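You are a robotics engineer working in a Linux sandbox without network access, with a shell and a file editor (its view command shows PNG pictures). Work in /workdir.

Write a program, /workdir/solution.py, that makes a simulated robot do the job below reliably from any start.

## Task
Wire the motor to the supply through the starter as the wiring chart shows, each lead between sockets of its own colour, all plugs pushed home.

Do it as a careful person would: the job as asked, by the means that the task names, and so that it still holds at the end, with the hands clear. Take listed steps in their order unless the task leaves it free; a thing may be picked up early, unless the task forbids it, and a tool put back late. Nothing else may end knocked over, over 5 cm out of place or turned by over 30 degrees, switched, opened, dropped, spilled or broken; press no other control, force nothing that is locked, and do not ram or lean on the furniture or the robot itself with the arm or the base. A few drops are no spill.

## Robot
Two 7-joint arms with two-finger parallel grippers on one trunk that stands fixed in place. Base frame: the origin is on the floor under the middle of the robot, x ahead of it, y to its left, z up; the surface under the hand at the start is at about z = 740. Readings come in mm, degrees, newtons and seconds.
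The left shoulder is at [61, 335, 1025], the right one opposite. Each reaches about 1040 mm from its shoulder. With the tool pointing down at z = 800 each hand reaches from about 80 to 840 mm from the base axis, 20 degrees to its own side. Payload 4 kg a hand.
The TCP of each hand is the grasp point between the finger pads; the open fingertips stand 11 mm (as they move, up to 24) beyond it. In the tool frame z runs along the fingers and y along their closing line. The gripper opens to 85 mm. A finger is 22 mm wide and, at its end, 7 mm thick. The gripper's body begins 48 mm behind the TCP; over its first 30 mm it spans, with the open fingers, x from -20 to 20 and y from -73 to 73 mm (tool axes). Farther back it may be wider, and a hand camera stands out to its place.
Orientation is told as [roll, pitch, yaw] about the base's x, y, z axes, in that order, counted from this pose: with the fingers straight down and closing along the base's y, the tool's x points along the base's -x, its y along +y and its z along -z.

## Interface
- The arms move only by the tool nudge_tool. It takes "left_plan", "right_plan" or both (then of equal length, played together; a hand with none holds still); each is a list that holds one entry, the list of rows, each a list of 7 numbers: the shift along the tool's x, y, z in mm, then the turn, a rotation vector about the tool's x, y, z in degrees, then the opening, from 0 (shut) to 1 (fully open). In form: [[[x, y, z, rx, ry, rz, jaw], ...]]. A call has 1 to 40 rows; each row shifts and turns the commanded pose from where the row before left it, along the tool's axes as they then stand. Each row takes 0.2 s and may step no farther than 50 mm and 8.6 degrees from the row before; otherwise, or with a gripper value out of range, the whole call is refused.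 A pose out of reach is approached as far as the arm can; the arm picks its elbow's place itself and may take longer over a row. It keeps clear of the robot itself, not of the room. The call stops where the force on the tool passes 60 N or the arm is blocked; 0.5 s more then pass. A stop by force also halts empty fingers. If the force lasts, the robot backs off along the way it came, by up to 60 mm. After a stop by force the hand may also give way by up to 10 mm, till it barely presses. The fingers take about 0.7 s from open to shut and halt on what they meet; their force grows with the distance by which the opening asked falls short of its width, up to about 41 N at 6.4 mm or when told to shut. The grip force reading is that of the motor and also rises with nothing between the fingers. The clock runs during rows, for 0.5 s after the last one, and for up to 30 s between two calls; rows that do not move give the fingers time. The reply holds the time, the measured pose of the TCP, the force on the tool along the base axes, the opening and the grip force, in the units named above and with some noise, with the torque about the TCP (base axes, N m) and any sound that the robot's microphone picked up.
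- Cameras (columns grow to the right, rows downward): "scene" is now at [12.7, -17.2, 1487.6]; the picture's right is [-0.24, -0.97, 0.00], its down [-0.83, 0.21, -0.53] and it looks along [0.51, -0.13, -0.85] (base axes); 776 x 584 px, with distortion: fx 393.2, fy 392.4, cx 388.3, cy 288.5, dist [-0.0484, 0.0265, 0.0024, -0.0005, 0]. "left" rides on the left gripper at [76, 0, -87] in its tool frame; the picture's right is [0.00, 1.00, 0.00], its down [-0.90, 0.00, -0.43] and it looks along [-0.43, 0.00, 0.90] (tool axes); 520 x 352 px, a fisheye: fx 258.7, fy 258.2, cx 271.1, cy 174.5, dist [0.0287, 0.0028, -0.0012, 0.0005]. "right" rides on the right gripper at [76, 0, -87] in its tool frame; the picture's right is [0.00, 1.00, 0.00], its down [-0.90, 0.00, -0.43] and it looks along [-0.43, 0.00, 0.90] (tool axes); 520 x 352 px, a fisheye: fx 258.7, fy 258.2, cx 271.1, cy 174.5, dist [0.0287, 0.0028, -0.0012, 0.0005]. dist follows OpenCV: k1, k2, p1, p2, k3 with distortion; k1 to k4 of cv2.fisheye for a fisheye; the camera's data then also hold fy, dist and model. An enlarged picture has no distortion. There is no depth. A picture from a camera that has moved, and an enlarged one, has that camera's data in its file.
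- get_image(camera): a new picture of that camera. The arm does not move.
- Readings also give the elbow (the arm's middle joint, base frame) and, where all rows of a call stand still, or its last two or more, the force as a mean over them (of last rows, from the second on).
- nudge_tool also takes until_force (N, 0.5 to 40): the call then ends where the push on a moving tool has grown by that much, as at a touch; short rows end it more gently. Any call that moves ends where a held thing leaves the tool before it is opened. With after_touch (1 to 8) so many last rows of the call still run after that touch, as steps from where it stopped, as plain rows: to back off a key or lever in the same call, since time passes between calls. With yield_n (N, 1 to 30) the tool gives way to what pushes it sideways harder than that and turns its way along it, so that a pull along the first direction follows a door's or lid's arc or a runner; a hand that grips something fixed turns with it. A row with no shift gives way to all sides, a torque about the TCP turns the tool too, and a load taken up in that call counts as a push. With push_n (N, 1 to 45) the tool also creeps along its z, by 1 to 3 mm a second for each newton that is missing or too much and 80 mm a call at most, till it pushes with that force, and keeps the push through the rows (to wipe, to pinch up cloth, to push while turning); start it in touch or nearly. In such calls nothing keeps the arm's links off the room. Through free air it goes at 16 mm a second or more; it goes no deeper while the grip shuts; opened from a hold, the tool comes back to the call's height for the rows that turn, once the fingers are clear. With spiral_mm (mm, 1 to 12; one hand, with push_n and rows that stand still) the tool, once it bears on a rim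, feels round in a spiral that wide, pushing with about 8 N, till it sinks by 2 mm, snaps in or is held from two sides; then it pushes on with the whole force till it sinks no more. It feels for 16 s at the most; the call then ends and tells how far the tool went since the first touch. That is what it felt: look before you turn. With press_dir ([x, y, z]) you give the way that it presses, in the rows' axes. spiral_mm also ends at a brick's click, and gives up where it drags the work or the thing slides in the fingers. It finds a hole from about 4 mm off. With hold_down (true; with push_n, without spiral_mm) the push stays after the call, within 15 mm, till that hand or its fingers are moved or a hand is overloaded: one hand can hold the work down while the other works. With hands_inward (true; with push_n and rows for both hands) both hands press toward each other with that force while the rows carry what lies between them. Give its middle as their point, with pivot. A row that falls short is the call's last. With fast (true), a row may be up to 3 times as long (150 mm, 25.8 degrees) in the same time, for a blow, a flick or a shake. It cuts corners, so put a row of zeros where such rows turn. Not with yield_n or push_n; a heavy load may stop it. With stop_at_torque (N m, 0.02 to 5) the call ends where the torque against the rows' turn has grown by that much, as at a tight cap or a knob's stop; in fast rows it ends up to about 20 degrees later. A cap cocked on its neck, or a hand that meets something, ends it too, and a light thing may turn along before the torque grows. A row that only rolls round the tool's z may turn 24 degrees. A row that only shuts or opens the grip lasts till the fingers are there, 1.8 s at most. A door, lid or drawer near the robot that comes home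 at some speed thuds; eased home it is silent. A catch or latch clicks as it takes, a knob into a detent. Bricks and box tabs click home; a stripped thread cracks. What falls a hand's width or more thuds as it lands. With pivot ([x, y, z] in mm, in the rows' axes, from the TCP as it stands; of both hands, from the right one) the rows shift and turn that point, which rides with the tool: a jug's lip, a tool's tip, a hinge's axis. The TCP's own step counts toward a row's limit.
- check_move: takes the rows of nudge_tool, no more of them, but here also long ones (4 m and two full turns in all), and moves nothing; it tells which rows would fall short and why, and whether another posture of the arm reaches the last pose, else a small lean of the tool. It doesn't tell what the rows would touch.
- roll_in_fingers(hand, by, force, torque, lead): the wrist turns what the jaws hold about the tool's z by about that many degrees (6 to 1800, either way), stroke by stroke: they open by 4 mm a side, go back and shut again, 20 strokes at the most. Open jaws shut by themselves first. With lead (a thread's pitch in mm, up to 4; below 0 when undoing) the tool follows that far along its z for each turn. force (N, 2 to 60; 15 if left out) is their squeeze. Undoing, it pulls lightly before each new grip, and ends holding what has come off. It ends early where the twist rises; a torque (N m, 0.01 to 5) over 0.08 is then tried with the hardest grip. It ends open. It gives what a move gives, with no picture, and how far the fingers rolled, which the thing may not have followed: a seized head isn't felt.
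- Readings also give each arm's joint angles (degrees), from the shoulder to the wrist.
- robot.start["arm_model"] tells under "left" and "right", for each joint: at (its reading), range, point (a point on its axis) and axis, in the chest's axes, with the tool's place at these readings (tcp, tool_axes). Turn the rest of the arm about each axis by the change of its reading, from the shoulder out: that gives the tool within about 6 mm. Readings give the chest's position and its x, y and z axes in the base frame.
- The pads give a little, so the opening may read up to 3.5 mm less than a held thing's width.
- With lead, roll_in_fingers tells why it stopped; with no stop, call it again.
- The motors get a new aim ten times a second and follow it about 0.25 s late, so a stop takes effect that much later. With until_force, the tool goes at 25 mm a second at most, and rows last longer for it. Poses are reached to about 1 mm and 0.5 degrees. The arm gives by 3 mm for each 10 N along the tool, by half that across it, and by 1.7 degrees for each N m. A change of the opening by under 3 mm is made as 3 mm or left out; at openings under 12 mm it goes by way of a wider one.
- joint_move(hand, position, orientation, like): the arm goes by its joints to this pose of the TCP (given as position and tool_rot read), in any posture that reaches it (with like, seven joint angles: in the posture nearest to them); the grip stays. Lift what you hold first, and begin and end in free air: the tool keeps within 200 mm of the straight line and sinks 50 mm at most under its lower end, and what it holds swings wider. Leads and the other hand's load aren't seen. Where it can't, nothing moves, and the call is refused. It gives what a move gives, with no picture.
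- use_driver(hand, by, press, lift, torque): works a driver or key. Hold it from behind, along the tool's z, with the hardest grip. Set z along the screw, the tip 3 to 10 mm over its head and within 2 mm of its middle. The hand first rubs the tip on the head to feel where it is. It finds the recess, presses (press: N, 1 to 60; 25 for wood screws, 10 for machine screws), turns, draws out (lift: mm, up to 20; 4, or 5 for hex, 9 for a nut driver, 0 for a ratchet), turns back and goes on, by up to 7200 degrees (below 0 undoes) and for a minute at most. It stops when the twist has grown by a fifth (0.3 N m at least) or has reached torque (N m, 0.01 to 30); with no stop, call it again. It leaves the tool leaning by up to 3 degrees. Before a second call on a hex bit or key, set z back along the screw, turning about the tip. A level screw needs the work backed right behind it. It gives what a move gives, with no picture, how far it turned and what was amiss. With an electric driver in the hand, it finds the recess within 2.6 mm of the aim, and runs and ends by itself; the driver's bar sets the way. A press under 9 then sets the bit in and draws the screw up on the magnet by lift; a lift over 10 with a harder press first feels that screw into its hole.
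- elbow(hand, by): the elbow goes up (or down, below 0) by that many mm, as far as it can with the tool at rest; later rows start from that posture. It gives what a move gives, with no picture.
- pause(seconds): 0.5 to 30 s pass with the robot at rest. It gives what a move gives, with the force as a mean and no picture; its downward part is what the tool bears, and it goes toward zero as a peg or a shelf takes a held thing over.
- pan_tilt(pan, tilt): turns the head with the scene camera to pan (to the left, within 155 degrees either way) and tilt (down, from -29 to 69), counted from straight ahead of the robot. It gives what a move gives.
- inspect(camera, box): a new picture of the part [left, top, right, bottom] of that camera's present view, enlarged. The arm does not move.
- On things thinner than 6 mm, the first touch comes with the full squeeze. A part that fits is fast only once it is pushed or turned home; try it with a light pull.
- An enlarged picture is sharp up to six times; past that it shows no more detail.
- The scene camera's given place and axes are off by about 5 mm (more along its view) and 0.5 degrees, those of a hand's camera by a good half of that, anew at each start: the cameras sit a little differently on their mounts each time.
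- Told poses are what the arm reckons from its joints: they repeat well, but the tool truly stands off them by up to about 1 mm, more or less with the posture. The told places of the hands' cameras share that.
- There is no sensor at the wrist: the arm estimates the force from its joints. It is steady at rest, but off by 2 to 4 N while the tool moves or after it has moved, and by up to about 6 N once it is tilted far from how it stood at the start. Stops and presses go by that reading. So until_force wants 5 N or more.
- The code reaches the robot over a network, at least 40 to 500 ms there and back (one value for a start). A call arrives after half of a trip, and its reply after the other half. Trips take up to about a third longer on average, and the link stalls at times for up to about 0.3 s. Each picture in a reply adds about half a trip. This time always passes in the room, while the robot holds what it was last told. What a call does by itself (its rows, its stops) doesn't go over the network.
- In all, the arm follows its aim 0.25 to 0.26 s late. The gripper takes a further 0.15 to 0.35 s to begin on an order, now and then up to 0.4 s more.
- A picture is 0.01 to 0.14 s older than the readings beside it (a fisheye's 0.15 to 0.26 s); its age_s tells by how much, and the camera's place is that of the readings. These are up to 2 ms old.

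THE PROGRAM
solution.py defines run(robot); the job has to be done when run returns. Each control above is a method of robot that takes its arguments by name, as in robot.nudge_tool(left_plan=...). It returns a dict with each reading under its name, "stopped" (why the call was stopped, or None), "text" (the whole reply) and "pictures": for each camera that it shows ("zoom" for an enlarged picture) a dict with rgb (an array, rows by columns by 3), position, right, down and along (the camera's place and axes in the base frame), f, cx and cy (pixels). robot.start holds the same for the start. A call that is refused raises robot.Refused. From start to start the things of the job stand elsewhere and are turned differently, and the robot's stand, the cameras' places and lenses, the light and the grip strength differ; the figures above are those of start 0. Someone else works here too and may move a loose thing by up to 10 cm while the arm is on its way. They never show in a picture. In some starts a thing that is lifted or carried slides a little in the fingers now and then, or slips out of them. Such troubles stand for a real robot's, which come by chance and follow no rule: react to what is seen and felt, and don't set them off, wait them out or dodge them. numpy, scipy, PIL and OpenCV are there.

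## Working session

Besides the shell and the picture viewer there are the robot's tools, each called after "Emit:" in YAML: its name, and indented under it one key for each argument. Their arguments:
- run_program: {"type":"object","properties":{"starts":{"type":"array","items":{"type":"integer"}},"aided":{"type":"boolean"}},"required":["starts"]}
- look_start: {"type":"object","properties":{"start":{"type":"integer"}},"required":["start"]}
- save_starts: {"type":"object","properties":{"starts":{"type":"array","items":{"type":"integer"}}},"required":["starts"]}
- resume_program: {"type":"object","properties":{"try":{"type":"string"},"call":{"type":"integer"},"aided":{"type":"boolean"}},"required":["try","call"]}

Start 0 reads:
time: 0.0
left_position: [441.8, 126.1, 1119.1]
left_tool_rot: [-0.1, 0.0, -0.1]
left_force: [0.0, 0.0, 0.0]
left_torque: [0.0, 0.0, 0.0]
left_width: 85.2
left_grip_force: 0.1
left_joint angles: [6.9, 19.1, -31.4, 72.8, 9.8, 90.7, 143.3]
left_elbow: [194.1, 320.1, 1424.0]
right_position: [482.6, -249.6, 1055.3]
right_tool_rot: [0.0, 0.0, -0.1]
right_force: [0.0, 0.0, 0.0]
right_torque: [0.0, 0.0, 0.0]
right_width: 85.2
right_grip_force: 0.0
right_joint angles: [-28.3, 28.3, -62.5, 83.2, 25.0, 83.4, 145.8]
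right_elbow: [227.0, -429.9, 1398.0]
chest position: [0.0, 0.1, 1024.9]
chest axes: [[1.0, -0.0004, 0.0], [0.0004, 1.0, 0.0], [0.0, 0.0, 1.0]]
head pan, tilt: [-14.1, 58.3]
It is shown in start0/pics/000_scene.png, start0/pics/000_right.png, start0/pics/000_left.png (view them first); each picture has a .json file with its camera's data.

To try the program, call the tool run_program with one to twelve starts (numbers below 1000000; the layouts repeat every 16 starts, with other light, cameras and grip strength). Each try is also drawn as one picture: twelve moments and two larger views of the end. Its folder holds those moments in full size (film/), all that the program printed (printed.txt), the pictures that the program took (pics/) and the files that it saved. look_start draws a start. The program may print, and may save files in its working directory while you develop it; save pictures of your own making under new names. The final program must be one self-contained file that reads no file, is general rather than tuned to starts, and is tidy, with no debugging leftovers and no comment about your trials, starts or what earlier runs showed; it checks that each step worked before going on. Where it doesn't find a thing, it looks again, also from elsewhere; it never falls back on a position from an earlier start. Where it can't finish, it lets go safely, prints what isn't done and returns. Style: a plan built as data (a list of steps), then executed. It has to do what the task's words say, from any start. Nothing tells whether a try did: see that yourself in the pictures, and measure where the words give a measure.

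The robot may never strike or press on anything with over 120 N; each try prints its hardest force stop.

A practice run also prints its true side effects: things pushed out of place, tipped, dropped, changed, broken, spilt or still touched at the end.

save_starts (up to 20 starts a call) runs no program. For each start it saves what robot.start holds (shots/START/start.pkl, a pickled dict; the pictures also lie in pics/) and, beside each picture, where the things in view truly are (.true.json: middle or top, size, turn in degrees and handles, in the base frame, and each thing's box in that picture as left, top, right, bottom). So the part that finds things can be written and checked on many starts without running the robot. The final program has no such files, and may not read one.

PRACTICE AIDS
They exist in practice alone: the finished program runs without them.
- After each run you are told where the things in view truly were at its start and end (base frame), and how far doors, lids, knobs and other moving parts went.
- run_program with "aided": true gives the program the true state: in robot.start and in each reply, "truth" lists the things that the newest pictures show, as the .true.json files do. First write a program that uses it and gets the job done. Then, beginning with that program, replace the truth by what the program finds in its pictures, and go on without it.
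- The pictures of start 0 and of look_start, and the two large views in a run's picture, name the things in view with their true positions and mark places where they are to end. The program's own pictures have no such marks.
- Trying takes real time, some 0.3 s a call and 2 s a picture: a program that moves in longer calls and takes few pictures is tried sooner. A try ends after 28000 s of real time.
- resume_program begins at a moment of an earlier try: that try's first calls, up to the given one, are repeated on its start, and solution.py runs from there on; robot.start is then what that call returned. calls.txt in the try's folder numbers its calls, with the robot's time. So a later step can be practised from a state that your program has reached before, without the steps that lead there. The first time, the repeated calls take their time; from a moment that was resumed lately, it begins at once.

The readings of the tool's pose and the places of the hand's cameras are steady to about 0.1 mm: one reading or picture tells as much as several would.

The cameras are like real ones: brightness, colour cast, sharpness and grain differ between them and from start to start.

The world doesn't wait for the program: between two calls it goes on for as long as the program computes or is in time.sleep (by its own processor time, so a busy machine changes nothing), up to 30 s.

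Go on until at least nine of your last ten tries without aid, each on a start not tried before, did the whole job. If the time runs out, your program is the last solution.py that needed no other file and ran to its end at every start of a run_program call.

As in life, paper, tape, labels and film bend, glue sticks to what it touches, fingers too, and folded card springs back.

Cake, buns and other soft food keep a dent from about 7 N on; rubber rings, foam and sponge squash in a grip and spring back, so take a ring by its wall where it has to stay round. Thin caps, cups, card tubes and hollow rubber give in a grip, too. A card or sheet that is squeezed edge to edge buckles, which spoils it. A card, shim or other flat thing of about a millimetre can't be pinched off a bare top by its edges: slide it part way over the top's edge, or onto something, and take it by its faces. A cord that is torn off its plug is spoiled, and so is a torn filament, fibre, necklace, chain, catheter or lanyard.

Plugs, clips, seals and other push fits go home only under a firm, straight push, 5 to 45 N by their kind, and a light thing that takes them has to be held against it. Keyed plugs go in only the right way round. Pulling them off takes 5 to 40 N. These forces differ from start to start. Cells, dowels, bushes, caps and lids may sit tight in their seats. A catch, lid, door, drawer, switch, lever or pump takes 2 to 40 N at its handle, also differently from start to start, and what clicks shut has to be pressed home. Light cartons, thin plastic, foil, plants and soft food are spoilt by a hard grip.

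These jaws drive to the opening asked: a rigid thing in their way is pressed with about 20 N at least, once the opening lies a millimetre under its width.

```bash
cd /workdir; ls -laR . | head -50; cat start0/pics/*.json; nproc; free -g; python3 -c "import cv2, numpy, scipy, sys; print(cv2.__version__, numpy.__version__, scipy.__version__, sys.version)"
```

```text
.:
total 16
drwxr-xr-x  4 agent agent 4096 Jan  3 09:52 .
drwxr-xr-x 22 root  root  4096 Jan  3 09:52 ..
drwxr-xr-x  2 agent agent 4096 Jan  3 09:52 pics
drwxr-xr-x  3 agent agent 4096 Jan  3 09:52 start0

./pics:
total 8
drwxr-xr-x 2 agent agent 4096 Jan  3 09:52 .
drwxr-xr-x 4 agent agent 4096 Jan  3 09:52 ..

./start0:
total 12
drwxr-xr-x 3 agent agent 4096 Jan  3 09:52 .
drwxr-xr-x 4 agent agent 4096 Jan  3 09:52 ..
drwxr-xr-x 2 agent agent 4096 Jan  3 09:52 pics

./start0/pics:
total 1148
drwxr-xr-x 2 agent agent   4096 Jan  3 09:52 .
drwxr-xr-x 3 agent agent   4096 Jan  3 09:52 ..
-rw-r--r-- 1 agent agent    270 Jan  1  1970 000_left.json
-rw-r--r-- 1 agent agent 291432 Jan  1  1970 000_left.png
-rw-r--r-- 1 agent agent    272 Jan  1  1970 000_right.json
-rw-r--r-- 1 agent agent 275710 Jan  1  1970 000_right.png
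-rw-r--r-- 1 agent agent    275 Jan  1  1970 000_scene.json
-rw-r--r-- 1 agent agent 578236 Jan  1  1970 000_scene.png
{"position": [366.0, 126.7, 1206.4], "right": [0.0015, 1.0, -0.0017], "down": [0.9021, -0.0006, 0.4315], "along": [0.4315, -0.0021, -0.9021], "f": 258.7, "cx": 271.1, "cy": 174.5, "fy": 258.2, "dist": [0.0287, 0.0028, -0.0012, 0.0005], "model": "fisheye", "age_s": 0.19}{"position": [407.0, -251.1, 1140.4], "right": [0.0009, 1.0, -0.0002], "down": [0.9019, -0.0007, 0.4321], "along": [0.4321, -0.0006, -0.9019], "f": 258.7, "cx": 271.1, "cy": 174.5, "fy": 258.2, "dist": [0.0287, 0.0028, -0.0012, 0.0005], "model": "fisheye", "age_s": 0.204}{"position": [12.7, -17.2, 1487.6], "right": [-0.2435, -0.9699, 0.0], "down": [-0.8253, 0.2072, -0.5253], "along": [0.5095, -0.1279, -0.8509], "f": 393.2, "cx": 388.3, "cy": 288.5, "fy": 392.4, "dist": [-0.0484, 0.0265, 0.0024, -0.0005, 0], "model": "radial", "age_s": 0.028}2
               total        used        free      shared  buff/cache   available
Mem:               3           0           3           0           0           3
Swap:              0           0           0
4.12.0 2.3.5 1.16.1 3.13.15 (main, Aug  5 2026, 12:25:43) [GCC 15.3.0]
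```

View /workdir/start0/pics/000_scene.png

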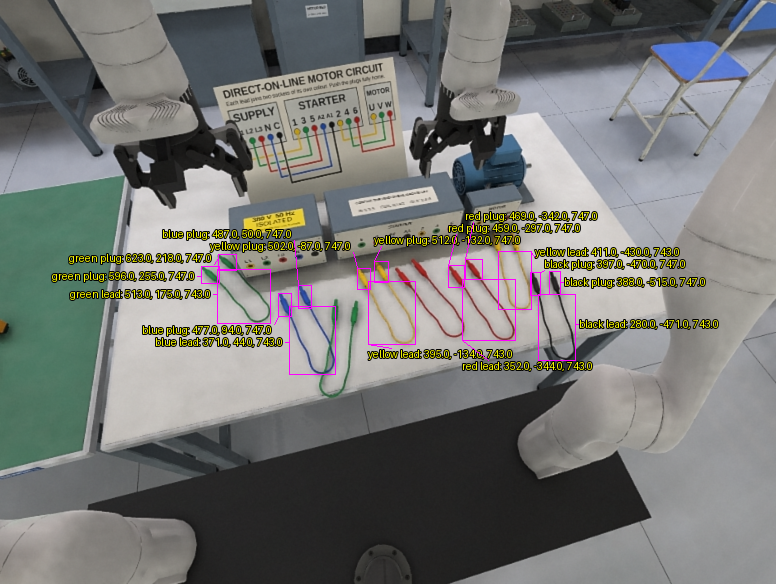

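View /workdir/start0/pics/000_right.png

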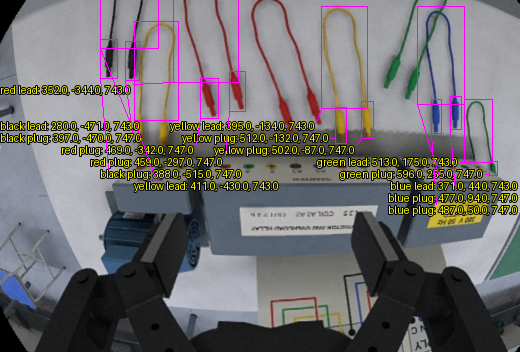

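View /workdir/start0/pics/000_left.png

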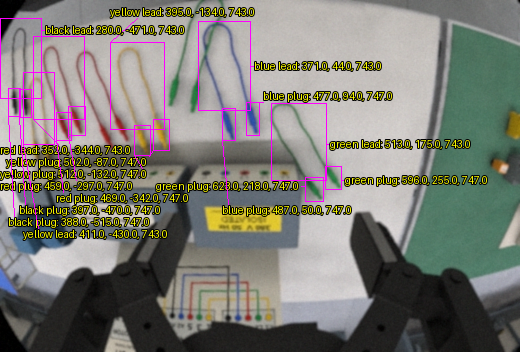

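Emit:
save_starts:
  starts: [0,1,2,3,4,5,6,7,8,9,10,11,12,13,14,15]

```text
shots/0: start.pkl, pics/000_scene.true.json, pics/000_right.true.json, pics/000_left.true.json
shots/1: start.pkl, pics/000_scene.true.json, pics/000_right.true.json, pics/000_left.true.json
shots/2: start.pkl, pics/000_scene.true.json, pics/000_right.true.json, pics/000_left.true.json
shots/3: start.pkl, pics/000_scene.true.json, pics/000_right.true.json, pics/000_left.true.json
shots/4: start.pkl, pics/000_scene.true.json, pics/000_right.true.json, pics/000_left.true.json
shots/5: start.pkl, pics/000_scene.true.json, pics/000_right.true.json, pics/000_left.true.json
shots/6: start.pkl, pics/000_scene.true.json, pics/000_right.true.json, pics/000_left.true.json
shots/7: start.pkl, pics/000_scene.true.json, pics/000_right.true.json, pics/000_left.true.json
shots/8: start.pkl, pics/000_scene.true.json, pics/000_right.true.json, pics/000_left.true.json
shots/9: start.pkl, pics/000_scene.true.json, pics/000_right.true.json, pics/000_left.true.json
shots/10: start.pkl, pics/000_scene.true.json, pics/000_right.true.json, pics/000_left.true.json
shots/11: start.pkl, pics/000_scene.true.json, pics/000_right.true.json, pics/000_left.true.json
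shots/12: start.pkl, pics/000_scene.true.json, pics/000_right.true.json, pics/000_left.true.json
shots/13: start.pkl, pics/000_scene.true.json, pics/000_right.true.json, pics/000_left.true.json
shots/14: start.pkl, pics/000_scene.true.json, pics/000_right.true.json, pics/000_left.true.json
shots/15: start.pkl, pics/000_scene.true.json, pics/000_right.true.json, pics/000_left.true.json
```

```bash
cd /workdir; ls shots/0 shots/0/pics; cat shots/0/pics/000_scene.true.json; echo; python3 -c "
import pickle
d=pickle.load(open('shots/0/start.pkl','rb'))
for k,v in d.items():
    if k=='pictures':
        for c,p in v.items():
            print(c,{a:(b if a!='rgb' else b.shape) for a,b in p.items()})
    else: print(k,repr(v))
"
```

```text
shots/0:
pics
start.pkl

shots/0/pics:
000_left.json
000_left.png
000_left.true.json
000_right.json
000_right.png
000_right.true.json
000_scene.json
000_scene.png
000_scene.true.json
{"time_s": 0.0, "things": [{"name": "yellow lead", "centre": [395.0, -134.0, 743.0], "corners": [[332.0, -161.0, 742.0], [479.0, -139.0, 747.0], [469.0, -94.0, 747.0], [328.0, -128.0, 742.0]], "top_z": 747.0, "box": [368, 281, 415, 344]}, {"name": "yellow plug", "centre": [502.0, -87.0, 747.0], "size": [14.0, 14.0, 51.0], "yaw": -77.0, "tilt": 90, "foot_top_z": [740.0, 754.0], "box": [357, 268, 370, 289]}, {"name": "yellow plug", "centre": [512.0, -132.0, 747.0], "size": [14.0, 14.0, 51.0], "yaw": -77.0, "tilt": 90, "foot_top_z": [740.0, 754.0], "box": [374, 261, 388, 282]}, {"name": "green lead", "centre": [513.0, 175.0, 743.0], "corners": [[463.0, 130.0, 742.0], [596.0, 198.0, 747.0], [569.0, 236.0, 747.0], [447.0, 157.0, 742.0]], "top_z": 747.0, "box": [217, 269, 270, 323]}, {"name": "green plug", "centre": [596.0, 255.0, 747.0], "size": [14.0, 14.0, 51.0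], "yaw": -54.0, "tilt": 90, "foot_top_z": [740.0, 754.0], "box": [201, 266, 219, 283]}, {"name": "green plug", "centre": [623.0, 218.0, 747.0], "size": [14.0, 14.0, 51.0], "yaw": -54.0, "tilt": 90, "foot_top_z": [740.0, 754.0], "box": [218, 254, 236, 270]}, {"name": "red lead", "centre": [352.0, -344.0, 743.0], "corners": [[289.0, -370.0, 742.0], [436.0, -349.0, 747.0], [426.0, -304.0, 747.0], [284.0, -338.0, 742.0]], "top_z": 747.0, "box": [462, 279, 515, 340]}, {"name": "red plug", "centre": [459.0, -297.0, 747.0], "size": [14.0, 14.0, 51.0], "yaw": -77.0, "tilt": 90, "foot_top_z": [740.0, 754.0], "box": [448, 265, 464, 287]}, {"name": "red plug", "centre": [469.0, -342.0, 747.0], "size": [14.0, 14.0, 51.0], "yaw": -77.0, "tilt": 90, "foot_top_z": [740.0, 754.0], "box": [465, 259, 482, 279]}, {"name": "blue lead", "centre": [371.0, 44.0, 743.0], "corners": [[308.0, 17.0, 742.0], [455.0, 41.0, 747.0], [444.0, 86.0, 747.0], [303.0, 49.0, 742.0]], "top_z": 747.0, "box": [289, 306, 335, 374]}, {"name": "blue plug", "centre": [477.0, 94.0, 747.0], "size": [14.0, 14.0, 51.0], "yaw": -76.0, "tilt": 90, "foot_top_z": [740.0, 754.0], "box": [278, 293, 291, 316]}, {"name": "blue plug", "centre": [487.0, 50.0, 747.0], "size": [14.0, 14.0, 51.0], "yaw": -76.0, "tilt": 90, "foot_top_z": [740.0, 754.0], "box": [298, 285, 311, 308]}, {"name": "black lead", "centre": [280.0, -471.0, 743.0], "corners": [[355.0, -509.0, 747.0], [364.0, -464.0, 747.0], [220.0, -439.0, 741.0], [212.0, -470.0, 741.0]], "top_z": 747.0, "box": [538, 294, 575, 360]}, {"name": "black plug", "centre": [397.0, -470.0, 747.0], "size": [14.0, 14.0, 51.0], "yaw": -100.0, "tilt": 90, "foot_top_z": [740.0, 754.0], "box": [530, 272, 540, 295]}, {"name": "black plug", "centre": [388.0, -515.0, 747.0], "size": [14.0, 14.0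, 51.0], "yaw": -100.0, "tilt": 90, "foot_top_z": [740.0, 754.0], "box": [549, 271, 560, 294]}, {"name": "yellow lead", "centre": [411.0, -430.0, 743.0], "corners": [[487.0, -467.0, 747.0], [495.0, -421.0, 747.0], [351.0, -398.0, 742.0], [343.0, -430.0, 742.0]], "top_z": 747.0, "box": [498, 251, 531, 309]}]}
stopped None
text 'time: 0.0\nleft_position: [441.8, 126.1, 1119.1]\nleft_tool_rot: [-0.1, 0.0, -0.1]\nleft_force: [0.0, 0.0, 0.0]\nleft_torque: [0.0, 0.0, 0.0]\nleft_width: 85.2\nleft_grip_force: 0.1\nleft_joint angles: [6.9, 19.1, -31.4, 72.8, 9.8, 90.7, 143.3]\nleft_elbow: [194.1, 320.1, 1424.0]\nright_position: [482.6, -249.6, 1055.3]\nright_tool_rot: [0.0, 0.0, -0.1]\nright_force: [0.0, 0.0, 0.0]\nright_torque: [0.0, 0.0, 0.0]\nright_width: 85.2\nright_grip_force: 0.0\nright_joint angles: [-28.3, 28.3, -62.5, 83.2, 25.0, 83.4, 145.8]\nright_elbow: [227.0, -429.9, 1398.0]\nchest position: [0.0, 0.1, 1024.9]\nchest axes: [[1.0, -0.0004, 0.0], [0.0004, 1.0, 0.0], [0.0, 0.0, 1.0]]\nhead pan, tilt: [-14.1, 58.3]'
time 0.0
left_position [441.8, 126.1, 1119.1]
left_tool_rot [-0.1, 0.0, -0.1]
left_force [0.0, 0.0, 0.0]
left_torque [0.0, 0.0, 0.0]
left_width 85.2
left_grip_force 0.1
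left_joint angles [6.9, 19.1, -31.4, 72.8, 9.8, 90.7, 143.3]
left_elbow [194.1, 320.1, 1424.0]
right_position [482.6, -249.6, 1055.3]
right_tool_rot [0.0, 0.0, -0.1]
right_force [0.0, 0.0, 0.0]
right_torque [0.0, 0.0, 0.0]
right_width 85.2
right_grip_force 0.0
right_joint angles [-28.3, 28.3, -62.5, 83.2, 25.0, 83.4, 145.8]
right_elbow [227.0, -429.9, 1398.0]
chest position [0.0, 0.1, 1024.9]
chest axes [[1.0, -0.0004, 0.0], [0.0004, 1.0, 0.0], [0.0, 0.0, 1.0]]
head pan, tilt [-14.1, 58.3]
scene {'position': array([  12.7,  -17.2, 1487.6]), 'right': array([-0.2435, -0.9699,  0.    ]), 'down': array([-0.8253,  0.2072, -0.5253]), 'along': array([ 0.5095, -0.1279, -0.8509]), 'f': 393.2, 'cx': 388.3, 'cy': 288.5, 'fy': 392.4, 'dist': array([-0.0484,  0.0265,  0.0024, -0.0005,  0.    ]), 'model': 'radial', 'age_s': 0.028, 'rgb': (584, 776, 3)}
right {'position': array([ 407. , -251.1, 1140.4]), 'right': array([ 9.e-04,  1.e+00, -2.e-04]), 'down': array([ 9.019e-01, -7.000e-04,  4.321e-01]), 'along': array([ 4.321e-01, -6.000e-04, -9.019e-01]), 'f': 258.7, 'cx': 271.1, 'cy': 174.5, 'fy': 258.2, 'dist': array([ 0.0287,  0.0028, -0.0012,  0.0005]), 'model': 'fisheye', 'age_s': 0.204, 'rgb': (352, 520, 3)}
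left {'position': array([ 366. ,  126.7, 1206.4]), 'right': array([ 0.0015,  1.    , -0.0017]), 'down': array([ 9.021e-01, -6.000e-04,  4.315e-01]), 'along': array([ 0.4315, -0.0021, -0.9021]), 'f': 258.7, 'cx': 271.1, 'cy': 174.5, 'fy': 258.2, 'dist': array([ 0.0287,  0.0028, -0.0012,  0.0005]), 'model': 'fisheye', 'age_s': 0.19, 'rgb': (352, 520, 3)}
arm_model {'left': {'at': [6.92, 19.07, -31.42, 72.83, 9.77, 90.69, 143.29], 'range': [[-175.0, 175.0], [-126.0, 126.0], [-175.0, 175.0], [2.0, 145.0], [-175.0, 175.0], [-117.0, 117.0], [-175.0, 175.0]], 'point': [[60.0, 330.0, -128.4], [60.6, 335.3, 0.0], [129.7, 333.4, 198.8], [194.1, 320.1, 398.8], [357.2, 190.2, 402.4], [442.0, 126.6, 403.8], [441.8, 126.3, 236.3]], 'axis': [[0.0, 0.0, -1.0], [0.1205, 0.9927, 0.0], [0.3244, -0.0394, 0.9451], [0.5919, 0.7878, -0.1703], [0.8007, -0.5989, 0.0125], [0.599, 0.8008, -0.0007], [-0.0001, -0.0009, -1.0]], 'slides': [False, False, False, False, False, False, False], 'tcp': [441.8, 126.2, 94.3], 'tool_axes': [[-1.0, 0.0015, 0.0001], [0.0015, 1.0, -0.0009], [-0.0001, -0.0009, -1.0]]}, 'right': {'at': [-28.29, 28.33, -62.47, 83.21, 25.04, 83.42, 145.83], 'range': [[-175.0, 175.0], [-126.0, 126.0], [-175.0, 175.0], [2.0, 145.0], [-175.0, 175.0], [-117.0, 117.0], [-175.0, 175.0]], 'point': [[60.0, -330.0, -128.4], [57.5, -334.7, 0.0], [142.3, -387.7, 185.2], [227.3, -430.0, 373.0], [395.7, -308.9, 352.0], [482.7, -249.7, 340.0], [482.7, -249.5, 172.5]], 'axis': [[0.0, 0.0, 1.0], [0.4739, 0.8806, 0.0], [-0.4179, 0.2249, -0.8802], [-0.4683, 0.7769, 0.4208], [-0.8225, -0.5573, 0.1138], [-0.5609, 0.8279, 0.0003], [-0.0005, -0.0007, 1.0]], 'slides': [False, False, False, False, False, False, False], 'tcp': [482.8, -249.4, 30.5], 'tool_axes': [[-1.0, 0.0008, -0.0005], [0.0008, 1.0, 0.0007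], [0.0005, 0.0007, -1.0]]}}
```

```bash
cd /workdir; mkdir -p tmp; python3 -c "
from PIL import Image
for g in range(4):
    im=Image.new('RGB',(776*2,584*2))
    for i in range(4):
        im.paste(Image.open(f'shots/{g*4+i}/pics/000_scene.png'),((i%2)*776,(i//2)*584))
    im.save(f'tmp/m{g}.png')
"
```

```text
(no output)
```

View /workdir/tmp/m0.png

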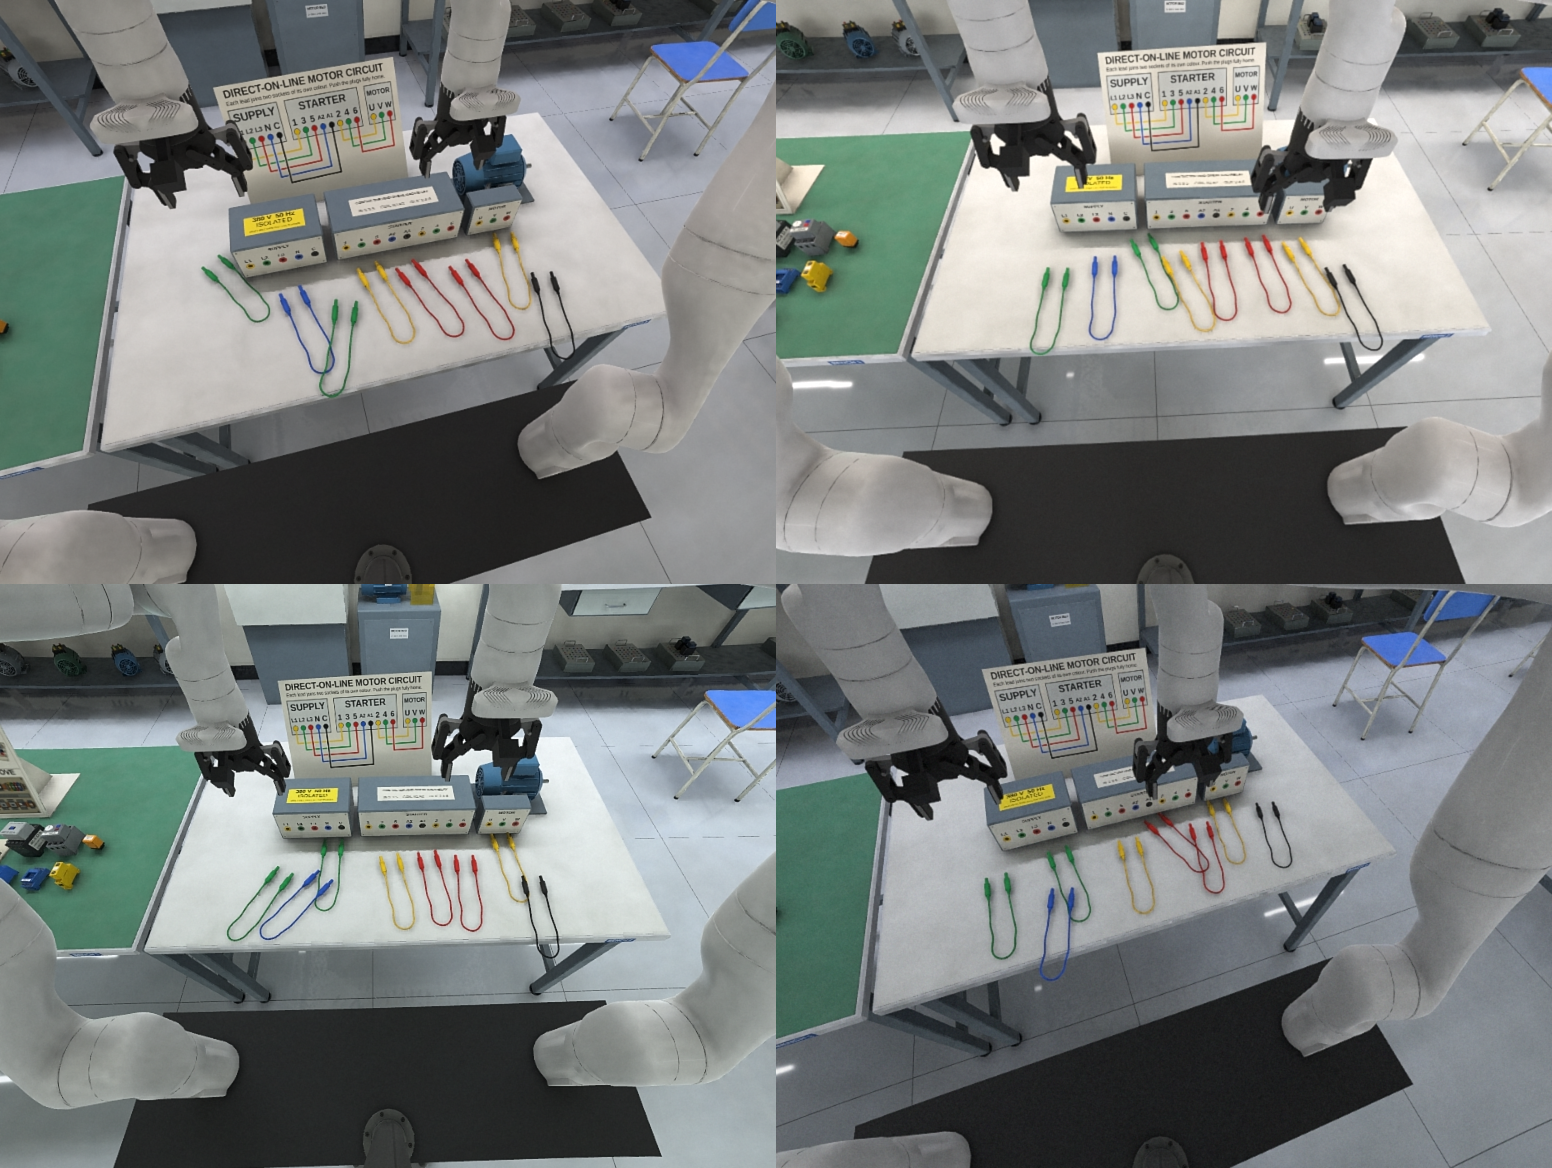

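View /workdir/tmp/m1.png

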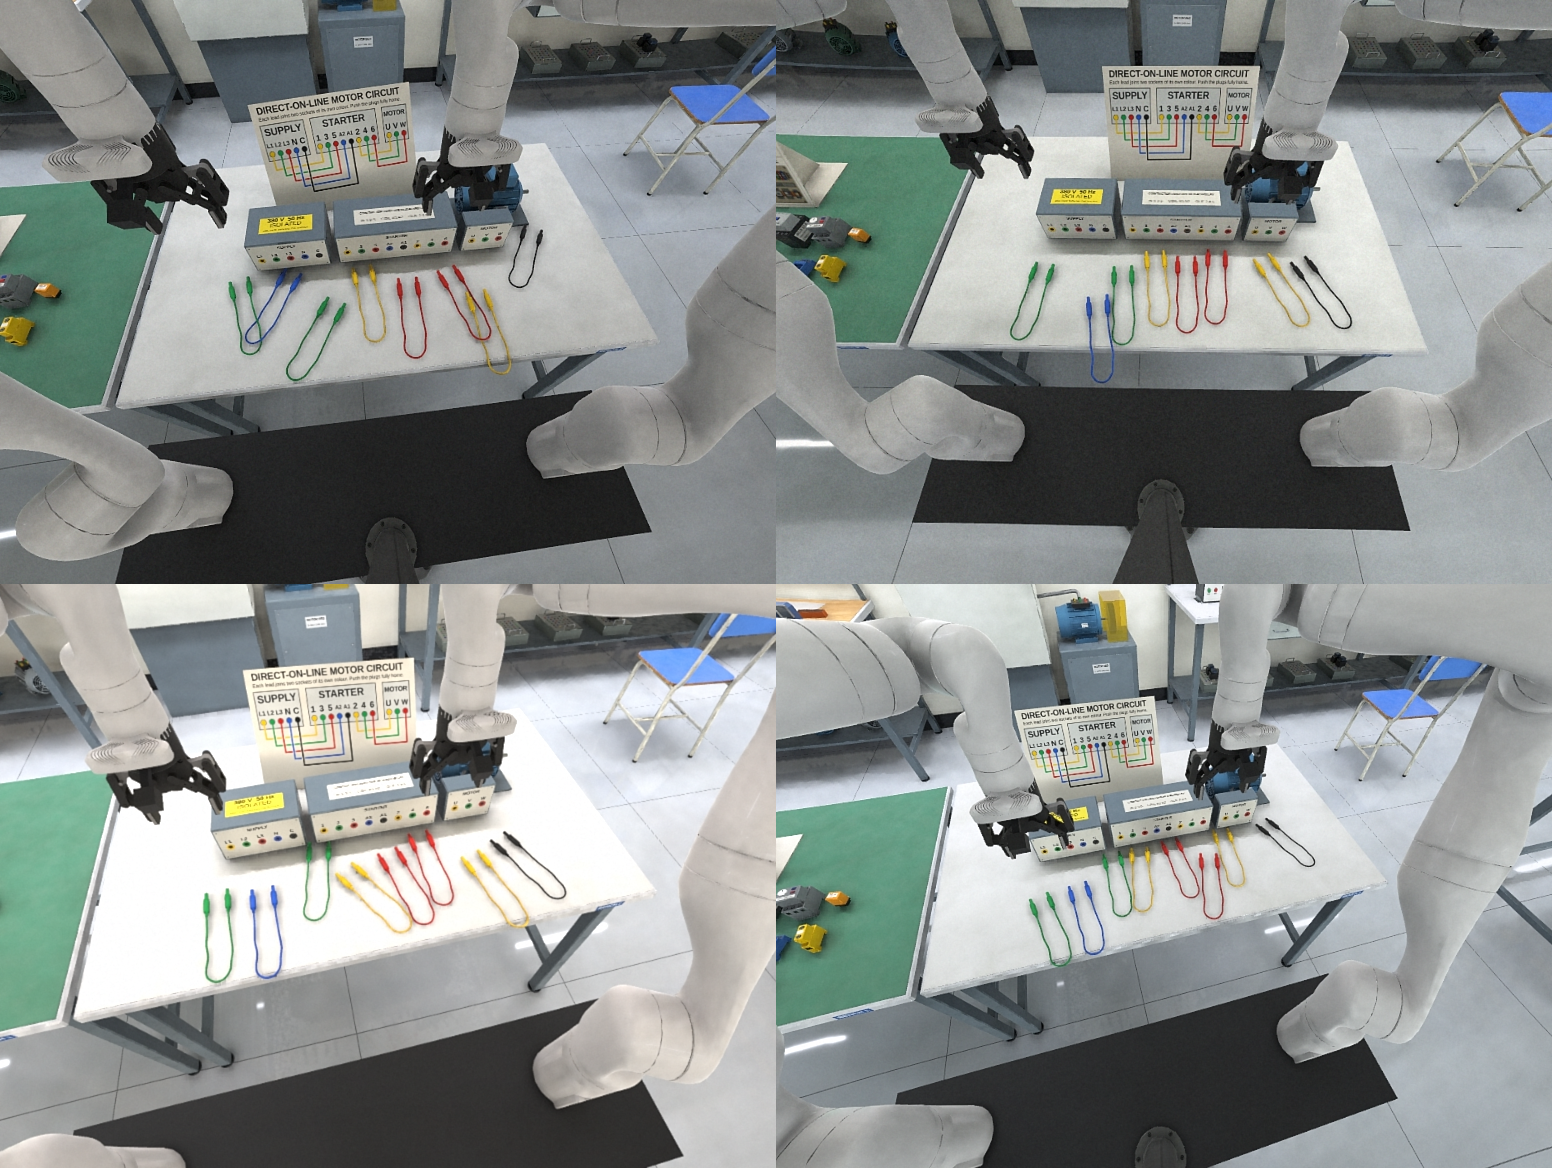

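View /workdir/tmp/m2.png

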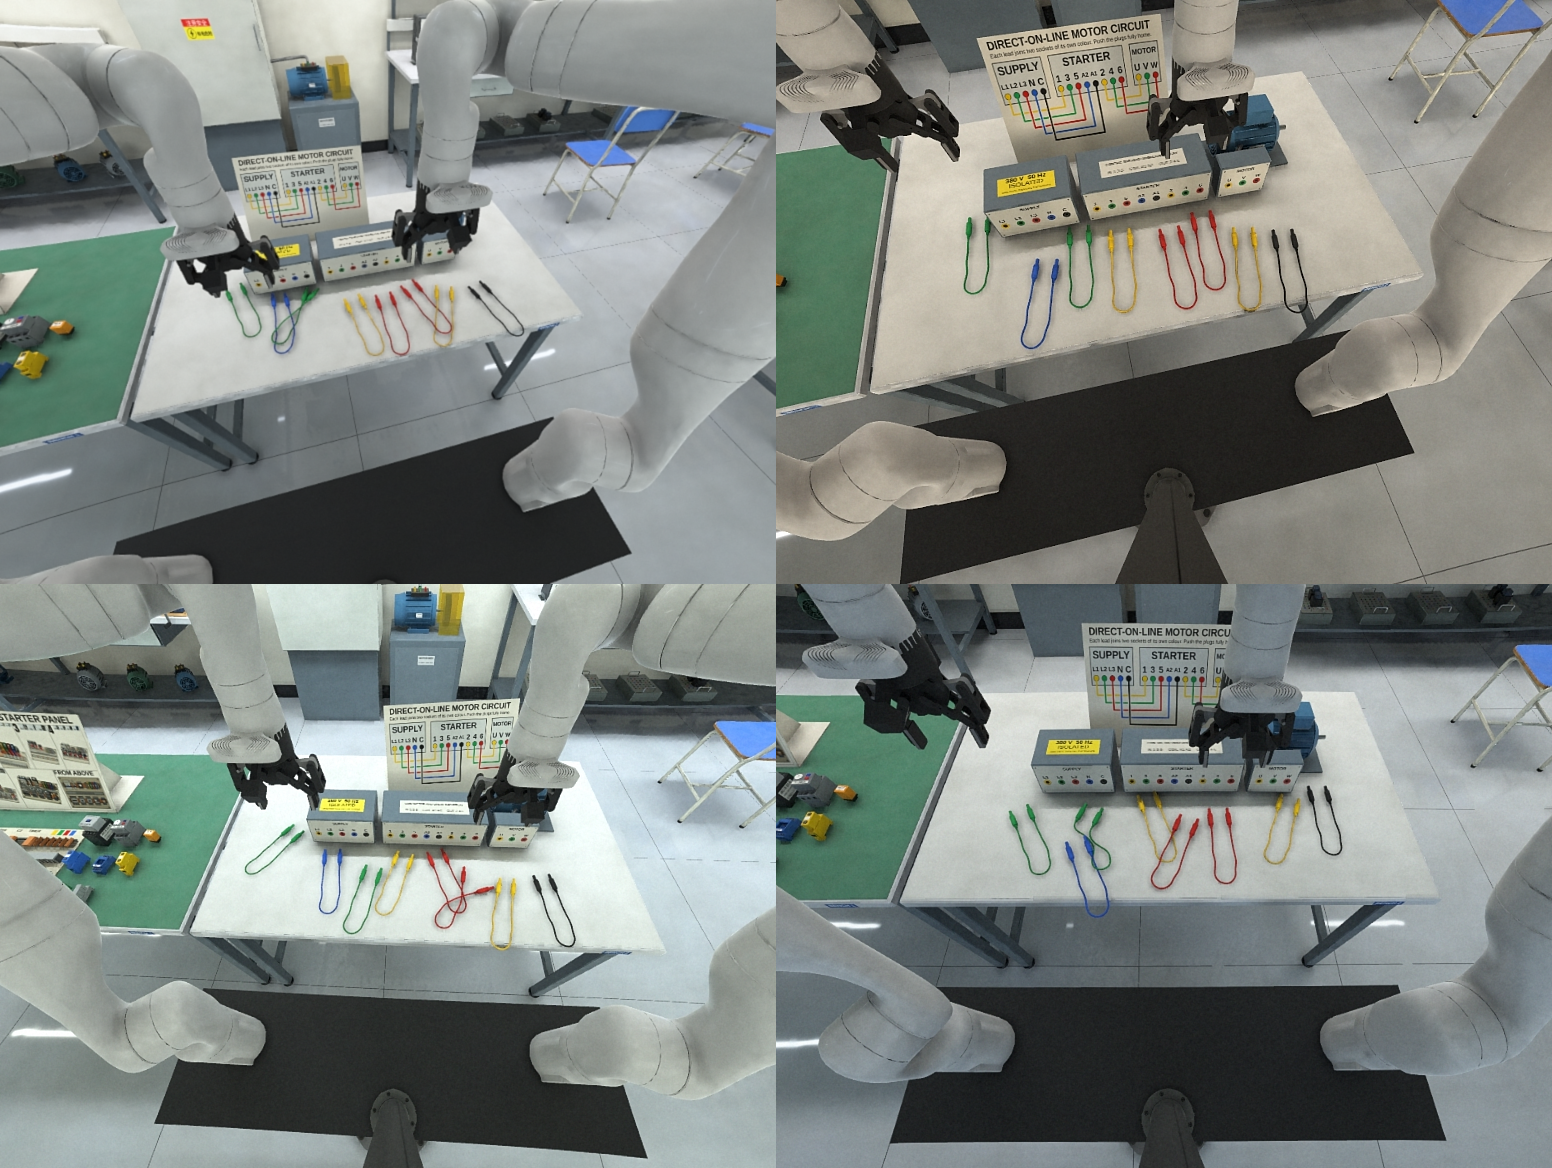

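View /workdir/tmp/m3.png

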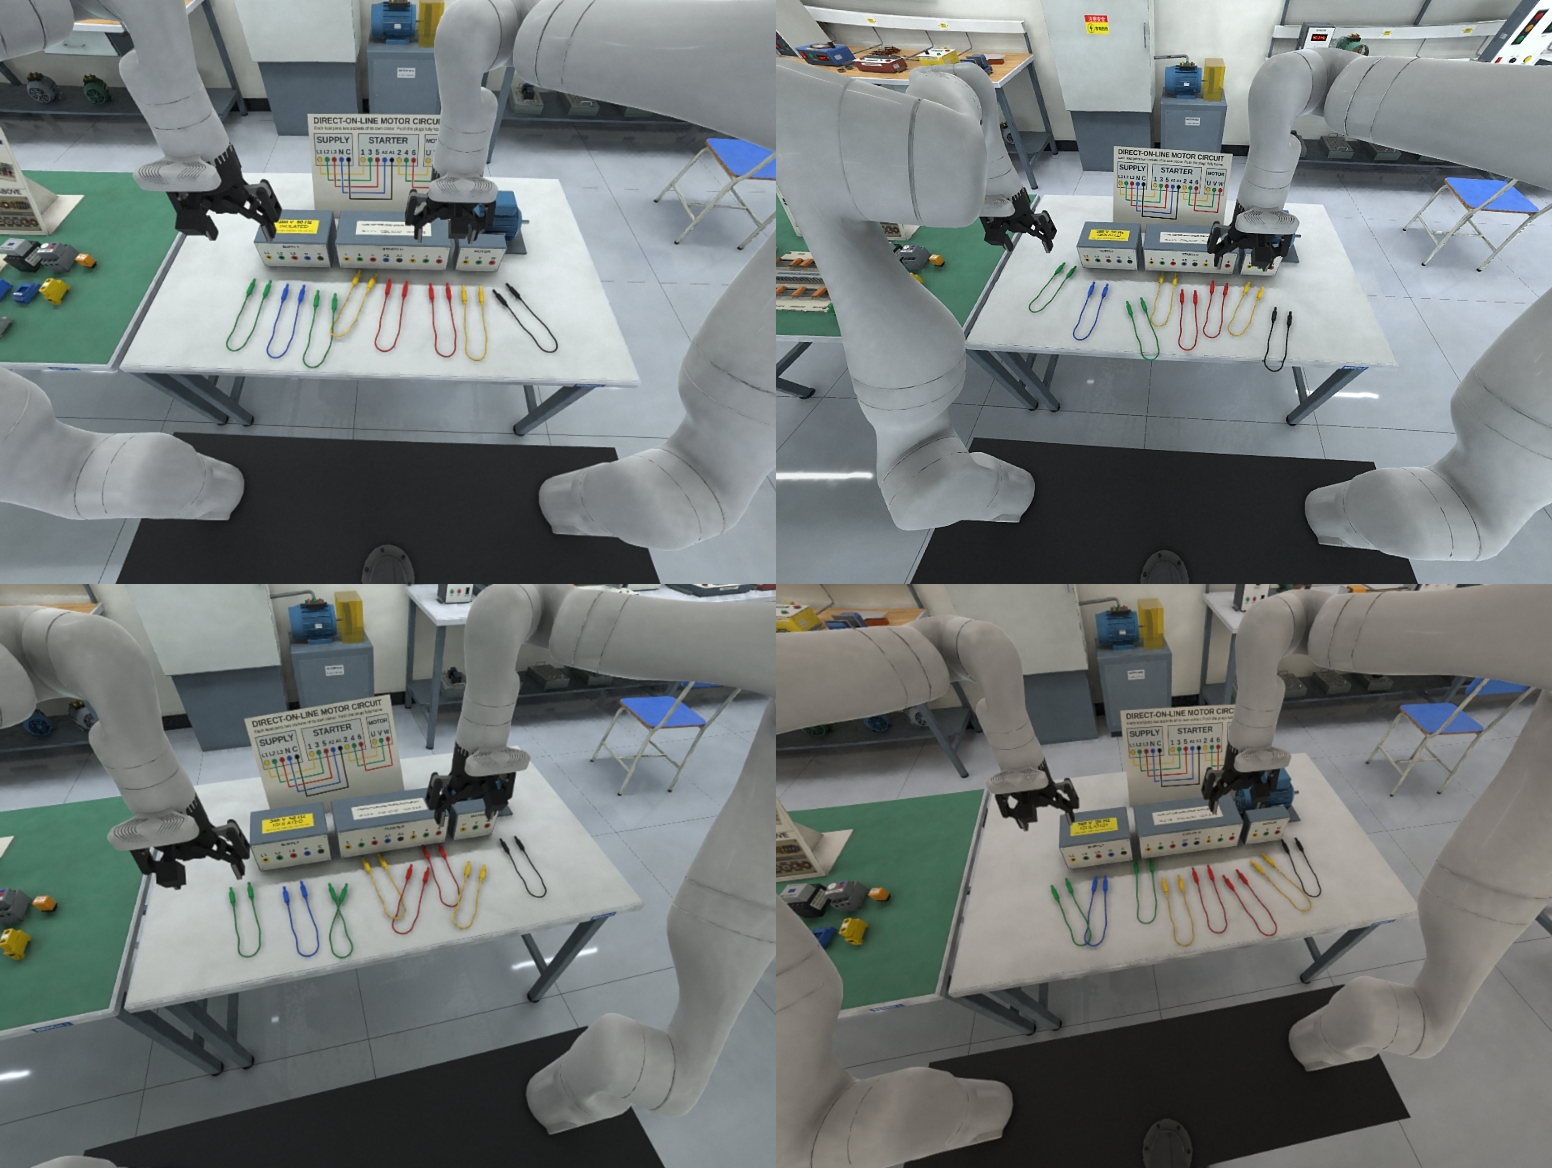

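```bash
cd /workdir; python3 -c "
import json,pickle
for s in range(16):
    seen={}
    for c in ['scene','left','right']:
        for t in json.load(open(f'shots/{s}/pics/000_{c}.true.json'))['things']:
            seen[(t['name'],tuple(t.get('centre',t.get('top',[]))))]=t
    print(s, len(seen), sorted(set(k[0] for k in seen if 'plug' not in k[0] and 'lead' not in k[0])))
    print('   ',' '.join(f\"{k[0][:3]}({k[1][0]:.0f},{k[1][1]:.0f},{k[1][2]:.0f};{t['yaw']+90:.0f})\" for k,t in sorted(seen.items(),key=lambda kv:-kv[0][1][1]) if 'plug' in k[0]))
"
```

```text
0 16 []
    gre(596,255,747;36) gre(623,218,747;36) blu(477,94,747;14) blu(487,50,747;14) yel(502,-87,747;13) yel(512,-132,747;13) red(459,-297,747;13) red(469,-342,747;13) bla(397,-470,747;-10) bla(388,-515,747;-10)
1 16 []
    gre(530,244,747;-4) gre(527,198,747;-4) blu(556,134,747;0) blu(556,88,747;0) yel(550,-33,747;19) yel(565,-76,747;19) red(596,-233,747;9) red(603,-278,747;9) bla(499,-407,747;9) bla(506,-452,747;9)
2 16 []
    gre(496,284,747;-28) gre(474,244,747;-28) blu(484,181,747;-38) blu(454,144,747;-37) yel(518,1,747;10) yel(526,-44,747;10) red(516,-193,747;-2) red(514,-238,747;-2) bla(446,-357,747;-2) bla(445,-403,747;-1)
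3 16 []
    gre(568,219,747;0) gre(568,173,747;0) blu(490,81,747;-16) blu(478,37,747;-16) yel(577,-106,747;-4) yel(574,-152,747;-4) red(573,-295,747;-8) red(566,-340,747;-9) bla(587,-494,747;-13) bla(576,-539,747;-13)
4 16 []
    gre(511,337,747;17) gre(522,294,747;12) blu(538,211,747;-22) blu(517,172,747;-27) yel(516,25,747;6) yel(521,-21,747;6) red(481,-197,747;16) red(493,-241,747;16) bla(609,-458,747;-30) bla(586,-498,747;-30)
5 16 []
    gre(459,342,747;-7) gre(453,296,747;-7) blu(358,185,747;10) blu(365,140,747;7) yel(496,48,747;5) yel(500,2,747;5) red(506,-115,747;-4) red(503,-160,747;-4) bla(472,-346,747;26) bla(492,-387,747;26)
6 16 []
    gre(549,266,747;2) gre(551,220,747;2) blu(535,166,747;1) blu(536,120,747;1) yel(540,-36,747;30) yel(563,-76,747;30) red(614,-217,747;2) red(616,-263,747;2) bla(552,-415,747;22) bla(570,-458,747;22)
7 16 []
    gre(515,199,747;14) gre(527,155,747;14) blu(531,99,747;7) blu(537,53,747;7) yel(622,-86,747;-8) yel(615,-131,747;-8) red(553,-277,747;-14) red(542,-321,747;-14) bla(626,-502,747;22) bla(643,-545,747;22)
8 16 []
    gre(733,306,747;20) gre(749,262,747;20) blu(678,170,747;5) blu(669,131,747;9) yel(604,-46,747;11) yel(612,-91,747;11) red(613,-229,747;20) red(630,-271,747;17) bla(560,-434,747;15) bla(572,-478,747;15)
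9 16 []
    gre(616,355,747;-2) gre(614,309,747;-2) blu(458,200,747;-14) blu(447,155,747;-14) yel(497,18,747;-6) yel(493,-27,747;-6) red(505,-187,747;-4) red(501,-233,747;-4) bla(413,-364,747;-10) bla(405,-409,747;-10)
10 16 []
    gre(659,367,747;-34) gre(634,328,747;-34) blu(556,231,747;5) blu(560,185,747;5) yel(560,17,747;-16) yel(548,-27,747;-16) red(509,-179,747;171) red(460,-237,747;110) bla(488,-385,747;8) bla(494,-430,747;8)
11 16 []
    gre(579,388,747;27) gre(600,347,747;27) blu(481,232,747;22) blu(499,189,747;22) yel(625,65,747;16) yel(640,23,747;17) red(580,-111,747;2) red(581,-157,747;2) bla(656,-382,747;0) bla(657,-428,747;0)
12 16 []
    gre(542,393,747;-5) gre(538,348,747;-5) blu(527,296,747;-3) blu(525,250,747;-3) yel(581,108,747;-15) yel(569,64,747;-18) red(541,-96,747;3) red(544,-141,747;3) bla(528,-276,747;31) bla(551,-316,747;31)
13 16 []
    gre(709,402,747;-18) gre(695,359,747;-18) blu(625,274,747;-6) blu(620,229,747;-6) yel(684,50,747;-6) yel(679,5,747;-6) red(653,-118,747;-8) red(646,-162,747;-13) bla(556,-304,747;-17) bla(542,-348,747;-17)
14 16 []
    gre(648,246,747;9) gre(655,200,747;9) blu(621,112,747;7) blu(629,67,747;8) yel(676,-104,747;10) yel(680,-149,747;10) red(689,-273,747;2) red(683,-319,747;1) bla(665,-500,747;0) bla(666,-546,747;0)
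15 16 []
    gre(539,214,747;20) gre(556,174,747;17) blu(549,101,747;-12) blu(545,71,747;-4) yel(510,-93,747;1) yel(511,-139,747;1) red(488,-272,747;16) red(500,-316,747;16) bla(588,-486,747;-1) bla(587,-532,747;-1)
```

```bash
cd /workdir; cat > solution.py <<'EOF'
import numpy as np, pickle
from PIL import Image
def run(robot):
    print(robot.start.keys())
    print(robot.start.get('truth'))
    r = robot.inspect(camera='scene', box=[210,50,410,200])
    print(r['text'])
    print({k:v for k,v in r['pictures']['zoom'].items() if k!='rgb'}, r['pictures']['zoom']['rgb'].shape)
    r = robot.inspect(camera='scene', box=[220,190,350,290])
    print({k:v for k,v in r['pictures']['zoom'].items() if k!='rgb'}, r['pictures']['zoom']['rgb'].shape)
    r = robot.inspect(camera='scene', box=[325,180,455,280])
    r = robot.inspect(camera='scene', box=[430,170,560,270])
    r = robot.nudge_tool(left_plan=[[[0,0,10,0,0,0,1]]])
    print(r['text']); print(r.keys(), r['pictures'].keys())
    r = robot.check_move(left_plan=[[[0,0,100,0,0,0,1]]])
    print(r['text']); print(r.keys())
EOF
```

```text
(no output)
```

Emit:
run_program:
  starts: [0]
  aided: true

```text
start 0: the program ran to its end; ended at 3 s after 6 calls; force stops 0; side effects: none; picture: runs/002_start0/film.png
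truly, at the start (base frame, mm): yellow lead middle [395.0, -134.0, 743.0]; yellow plug middle [502.0, -87.0, 747.0], turned -77.0 degrees; yellow plug middle [512.0, -132.0, 747.0], turned -77.0 degrees; green lead middle [513.0, 175.0, 743.0]; green plug middle [596.0, 255.0, 747.0], turned -54.0 degrees; green plug middle [623.0, 218.0, 747.0], turned -54.0 degrees; red lead middle [352.0, -344.0, 743.0]; red plug middle [459.0, -297.0, 747.0], turned -77.0 degrees; red plug middle [469.0, -342.0, 747.0], turned -77.0 degrees; blue lead middle [371.0, 44.0, 743.0]; blue plug middle [477.0, 94.0, 747.0], turned -76.0 degrees; blue plug middle [487.0, 50.0, 747.0], turned -76.0 degrees; black lead middle [280.0, -471.0, 743.0]; black plug middle [397.0, -470.0, 747.0], turned -100.0 degrees; black plug middle [388.0, -515.0, 747.0], turned -100.0 degrees; yellow lead middle [411.0, -430.0, 743.0]
truly, at the end (base frame, mm): yellow lead middle [395.0, -134.0, 743.0]; yellow plug middle [502.0, -87.0, 747.0], turned -77.0 degrees; yellow plug middle [512.0, -132.0, 747.0], turned -77.0 degrees; green lead middle [513.0, 175.0, 743.0]; green plug middle [596.0, 255.0, 747.0], turned -54.0 degrees; green plug middle [623.0, 218.0, 747.0], turned -54.0 degrees; red lead middle [352.0, -344.0, 743.0]; red plug middle [459.0, -297.0, 747.0], turned -77.0 degrees; red plug middle [469.0, -342.0, 747.0], turned -77.0 degrees; blue lead middle [371.0, 44.0, 743.0]; blue plug middle [477.0, 94.0, 747.0], turned -76.0 degrees; blue plug middle [487.0, 50.0, 747.0], turned -76.0 degrees; black lead middle [280.0, -471.0, 743.0]; black plug middle [397.0, -470.0, 747.0], turned -100.0 degrees; black plug middle [388.0, -515.0, 747.0], turned -100.0 degrees; yellow lead middle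 [411.0, -430.0, 743.0]
54.0]}, {'name': 'black lead', 'centre': [280.0, -471.0, 743.0], 'corners': [[355.0, -509.0, 747.0], [364.0, -464.0, 747.0], [220.0, -439.0, 741.0], [212.0, -470.0, 741.0]], 'top_z': 747.0}, {'name': 'black plug', 'centre': [397.0, -470.0, 747.0], 'size': [14.0, 14.0, 51.0], 'yaw': -100.0, 'tilt': 90, 'foot_top_z': [740.0, 754.0]}, {'name': 'black plug', 'centre': [388.0, -515.0, 747.0], 'size': [14.0, 14.0, 51.0], 'yaw': -100.0, 'tilt': 90, 'foot_top_z': [740.0, 754.0]}, {'name': 'yellow lead', 'centre': [411.0, -430.0, 743.0], 'corners': [[487.0, -467.0, 747.0], [495.0, -421.0, 747.0], [351.0, -398.0, 742.0], [343.0, -430.0, 742.0]], 'top_z': 747.0}]
3.74 times; it has an f, cx and cy of its own
{'position': array([  12.7,  -17.2, 1487.6]), 'right': array([-0.2431, -0.97  ,  0.    ]), 'down': array([-0.8254,  0.2068, -0.5253]), 'along': array([ 0.5096, -0.1277, -0.8509]), 'f': 1471.8, 'cx': 687.6, 'cy': 916.9, 'age_s': 0.045} (584, 776, 3)
{'position': array([  12.7,  -17.2, 1487.6]), 'right': array([-0.2431, -0.97  ,  0.    ]), 'down': array([-0.8254,  0.2069, -0.5253]), 'along': array([ 0.5096, -0.1277, -0.8509]), 'f': 2258.7, 'cx': 986.9, 'cy': 574.8, 'age_s': 0.044} (584, 776, 3)
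time: 2.4
left_position: [441.7, 126.1, 1109.1]
left_tool_rot: [0.0, 0.0, -0.1]
left_force: [1.0, -0.5, -0.6]
left_torque: [0.09, 0.05, -0.11]
left_width: 85.2
left_grip_force: 0.0
left_joint angles: [6.8, 19.2, -31.4, 74.5, 9.8, 89.0, 143.2]
left_elbow: [195.0, 319.9, 1423.0]
right_position: [482.7, -249.3, 1055.3]
right_tool_rot: [0.0, 0.0, -0.1]
right_force: [-0.5, -0.2, -0.2]
right_torque: [0.03, -0.1, -0.01]
right_width: 85.2
right_grip_force: 0.1
right_joint angles: [-28.3, 28.3, -62.5, 83.2, 25.0, 83.4, 145.8]
right_elbow: [227.0, -429.9, 1398.0]
left joints allow a turn about the tool's z of: [70.0, -340.0]
chest position: [0.0, 0.1, 1024.9]
chest axes: [[1.0, 0.0, 0.0], [0.0, 1.0, 0.0], [0.0, 0.0, 1.0]]
head pan, tilt: [-14.1, 58.3]
dict_keys(['stopped', 'text', 'time', 'left_position', 'left_tool_rot', 'left_force', 'left_torque', 'left_width', 'left_grip_force', 'left_joint angles', 'left_elbow', 'right_position', 'right_tool_rot', 'right_force', 'right_torque', 'right_width', 'right_grip_force', 'right_joint angles', 'right_elbow', "left joints allow a turn about the tool's z of", 'chest position', 'chest axes', 'head pan, tilt', 'truth', 'pictures']) dict_keys([])
every row is in reach
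dict_keys(['stopped', 'text', 'every row is in reach', 'truth', 'pictures'])
```

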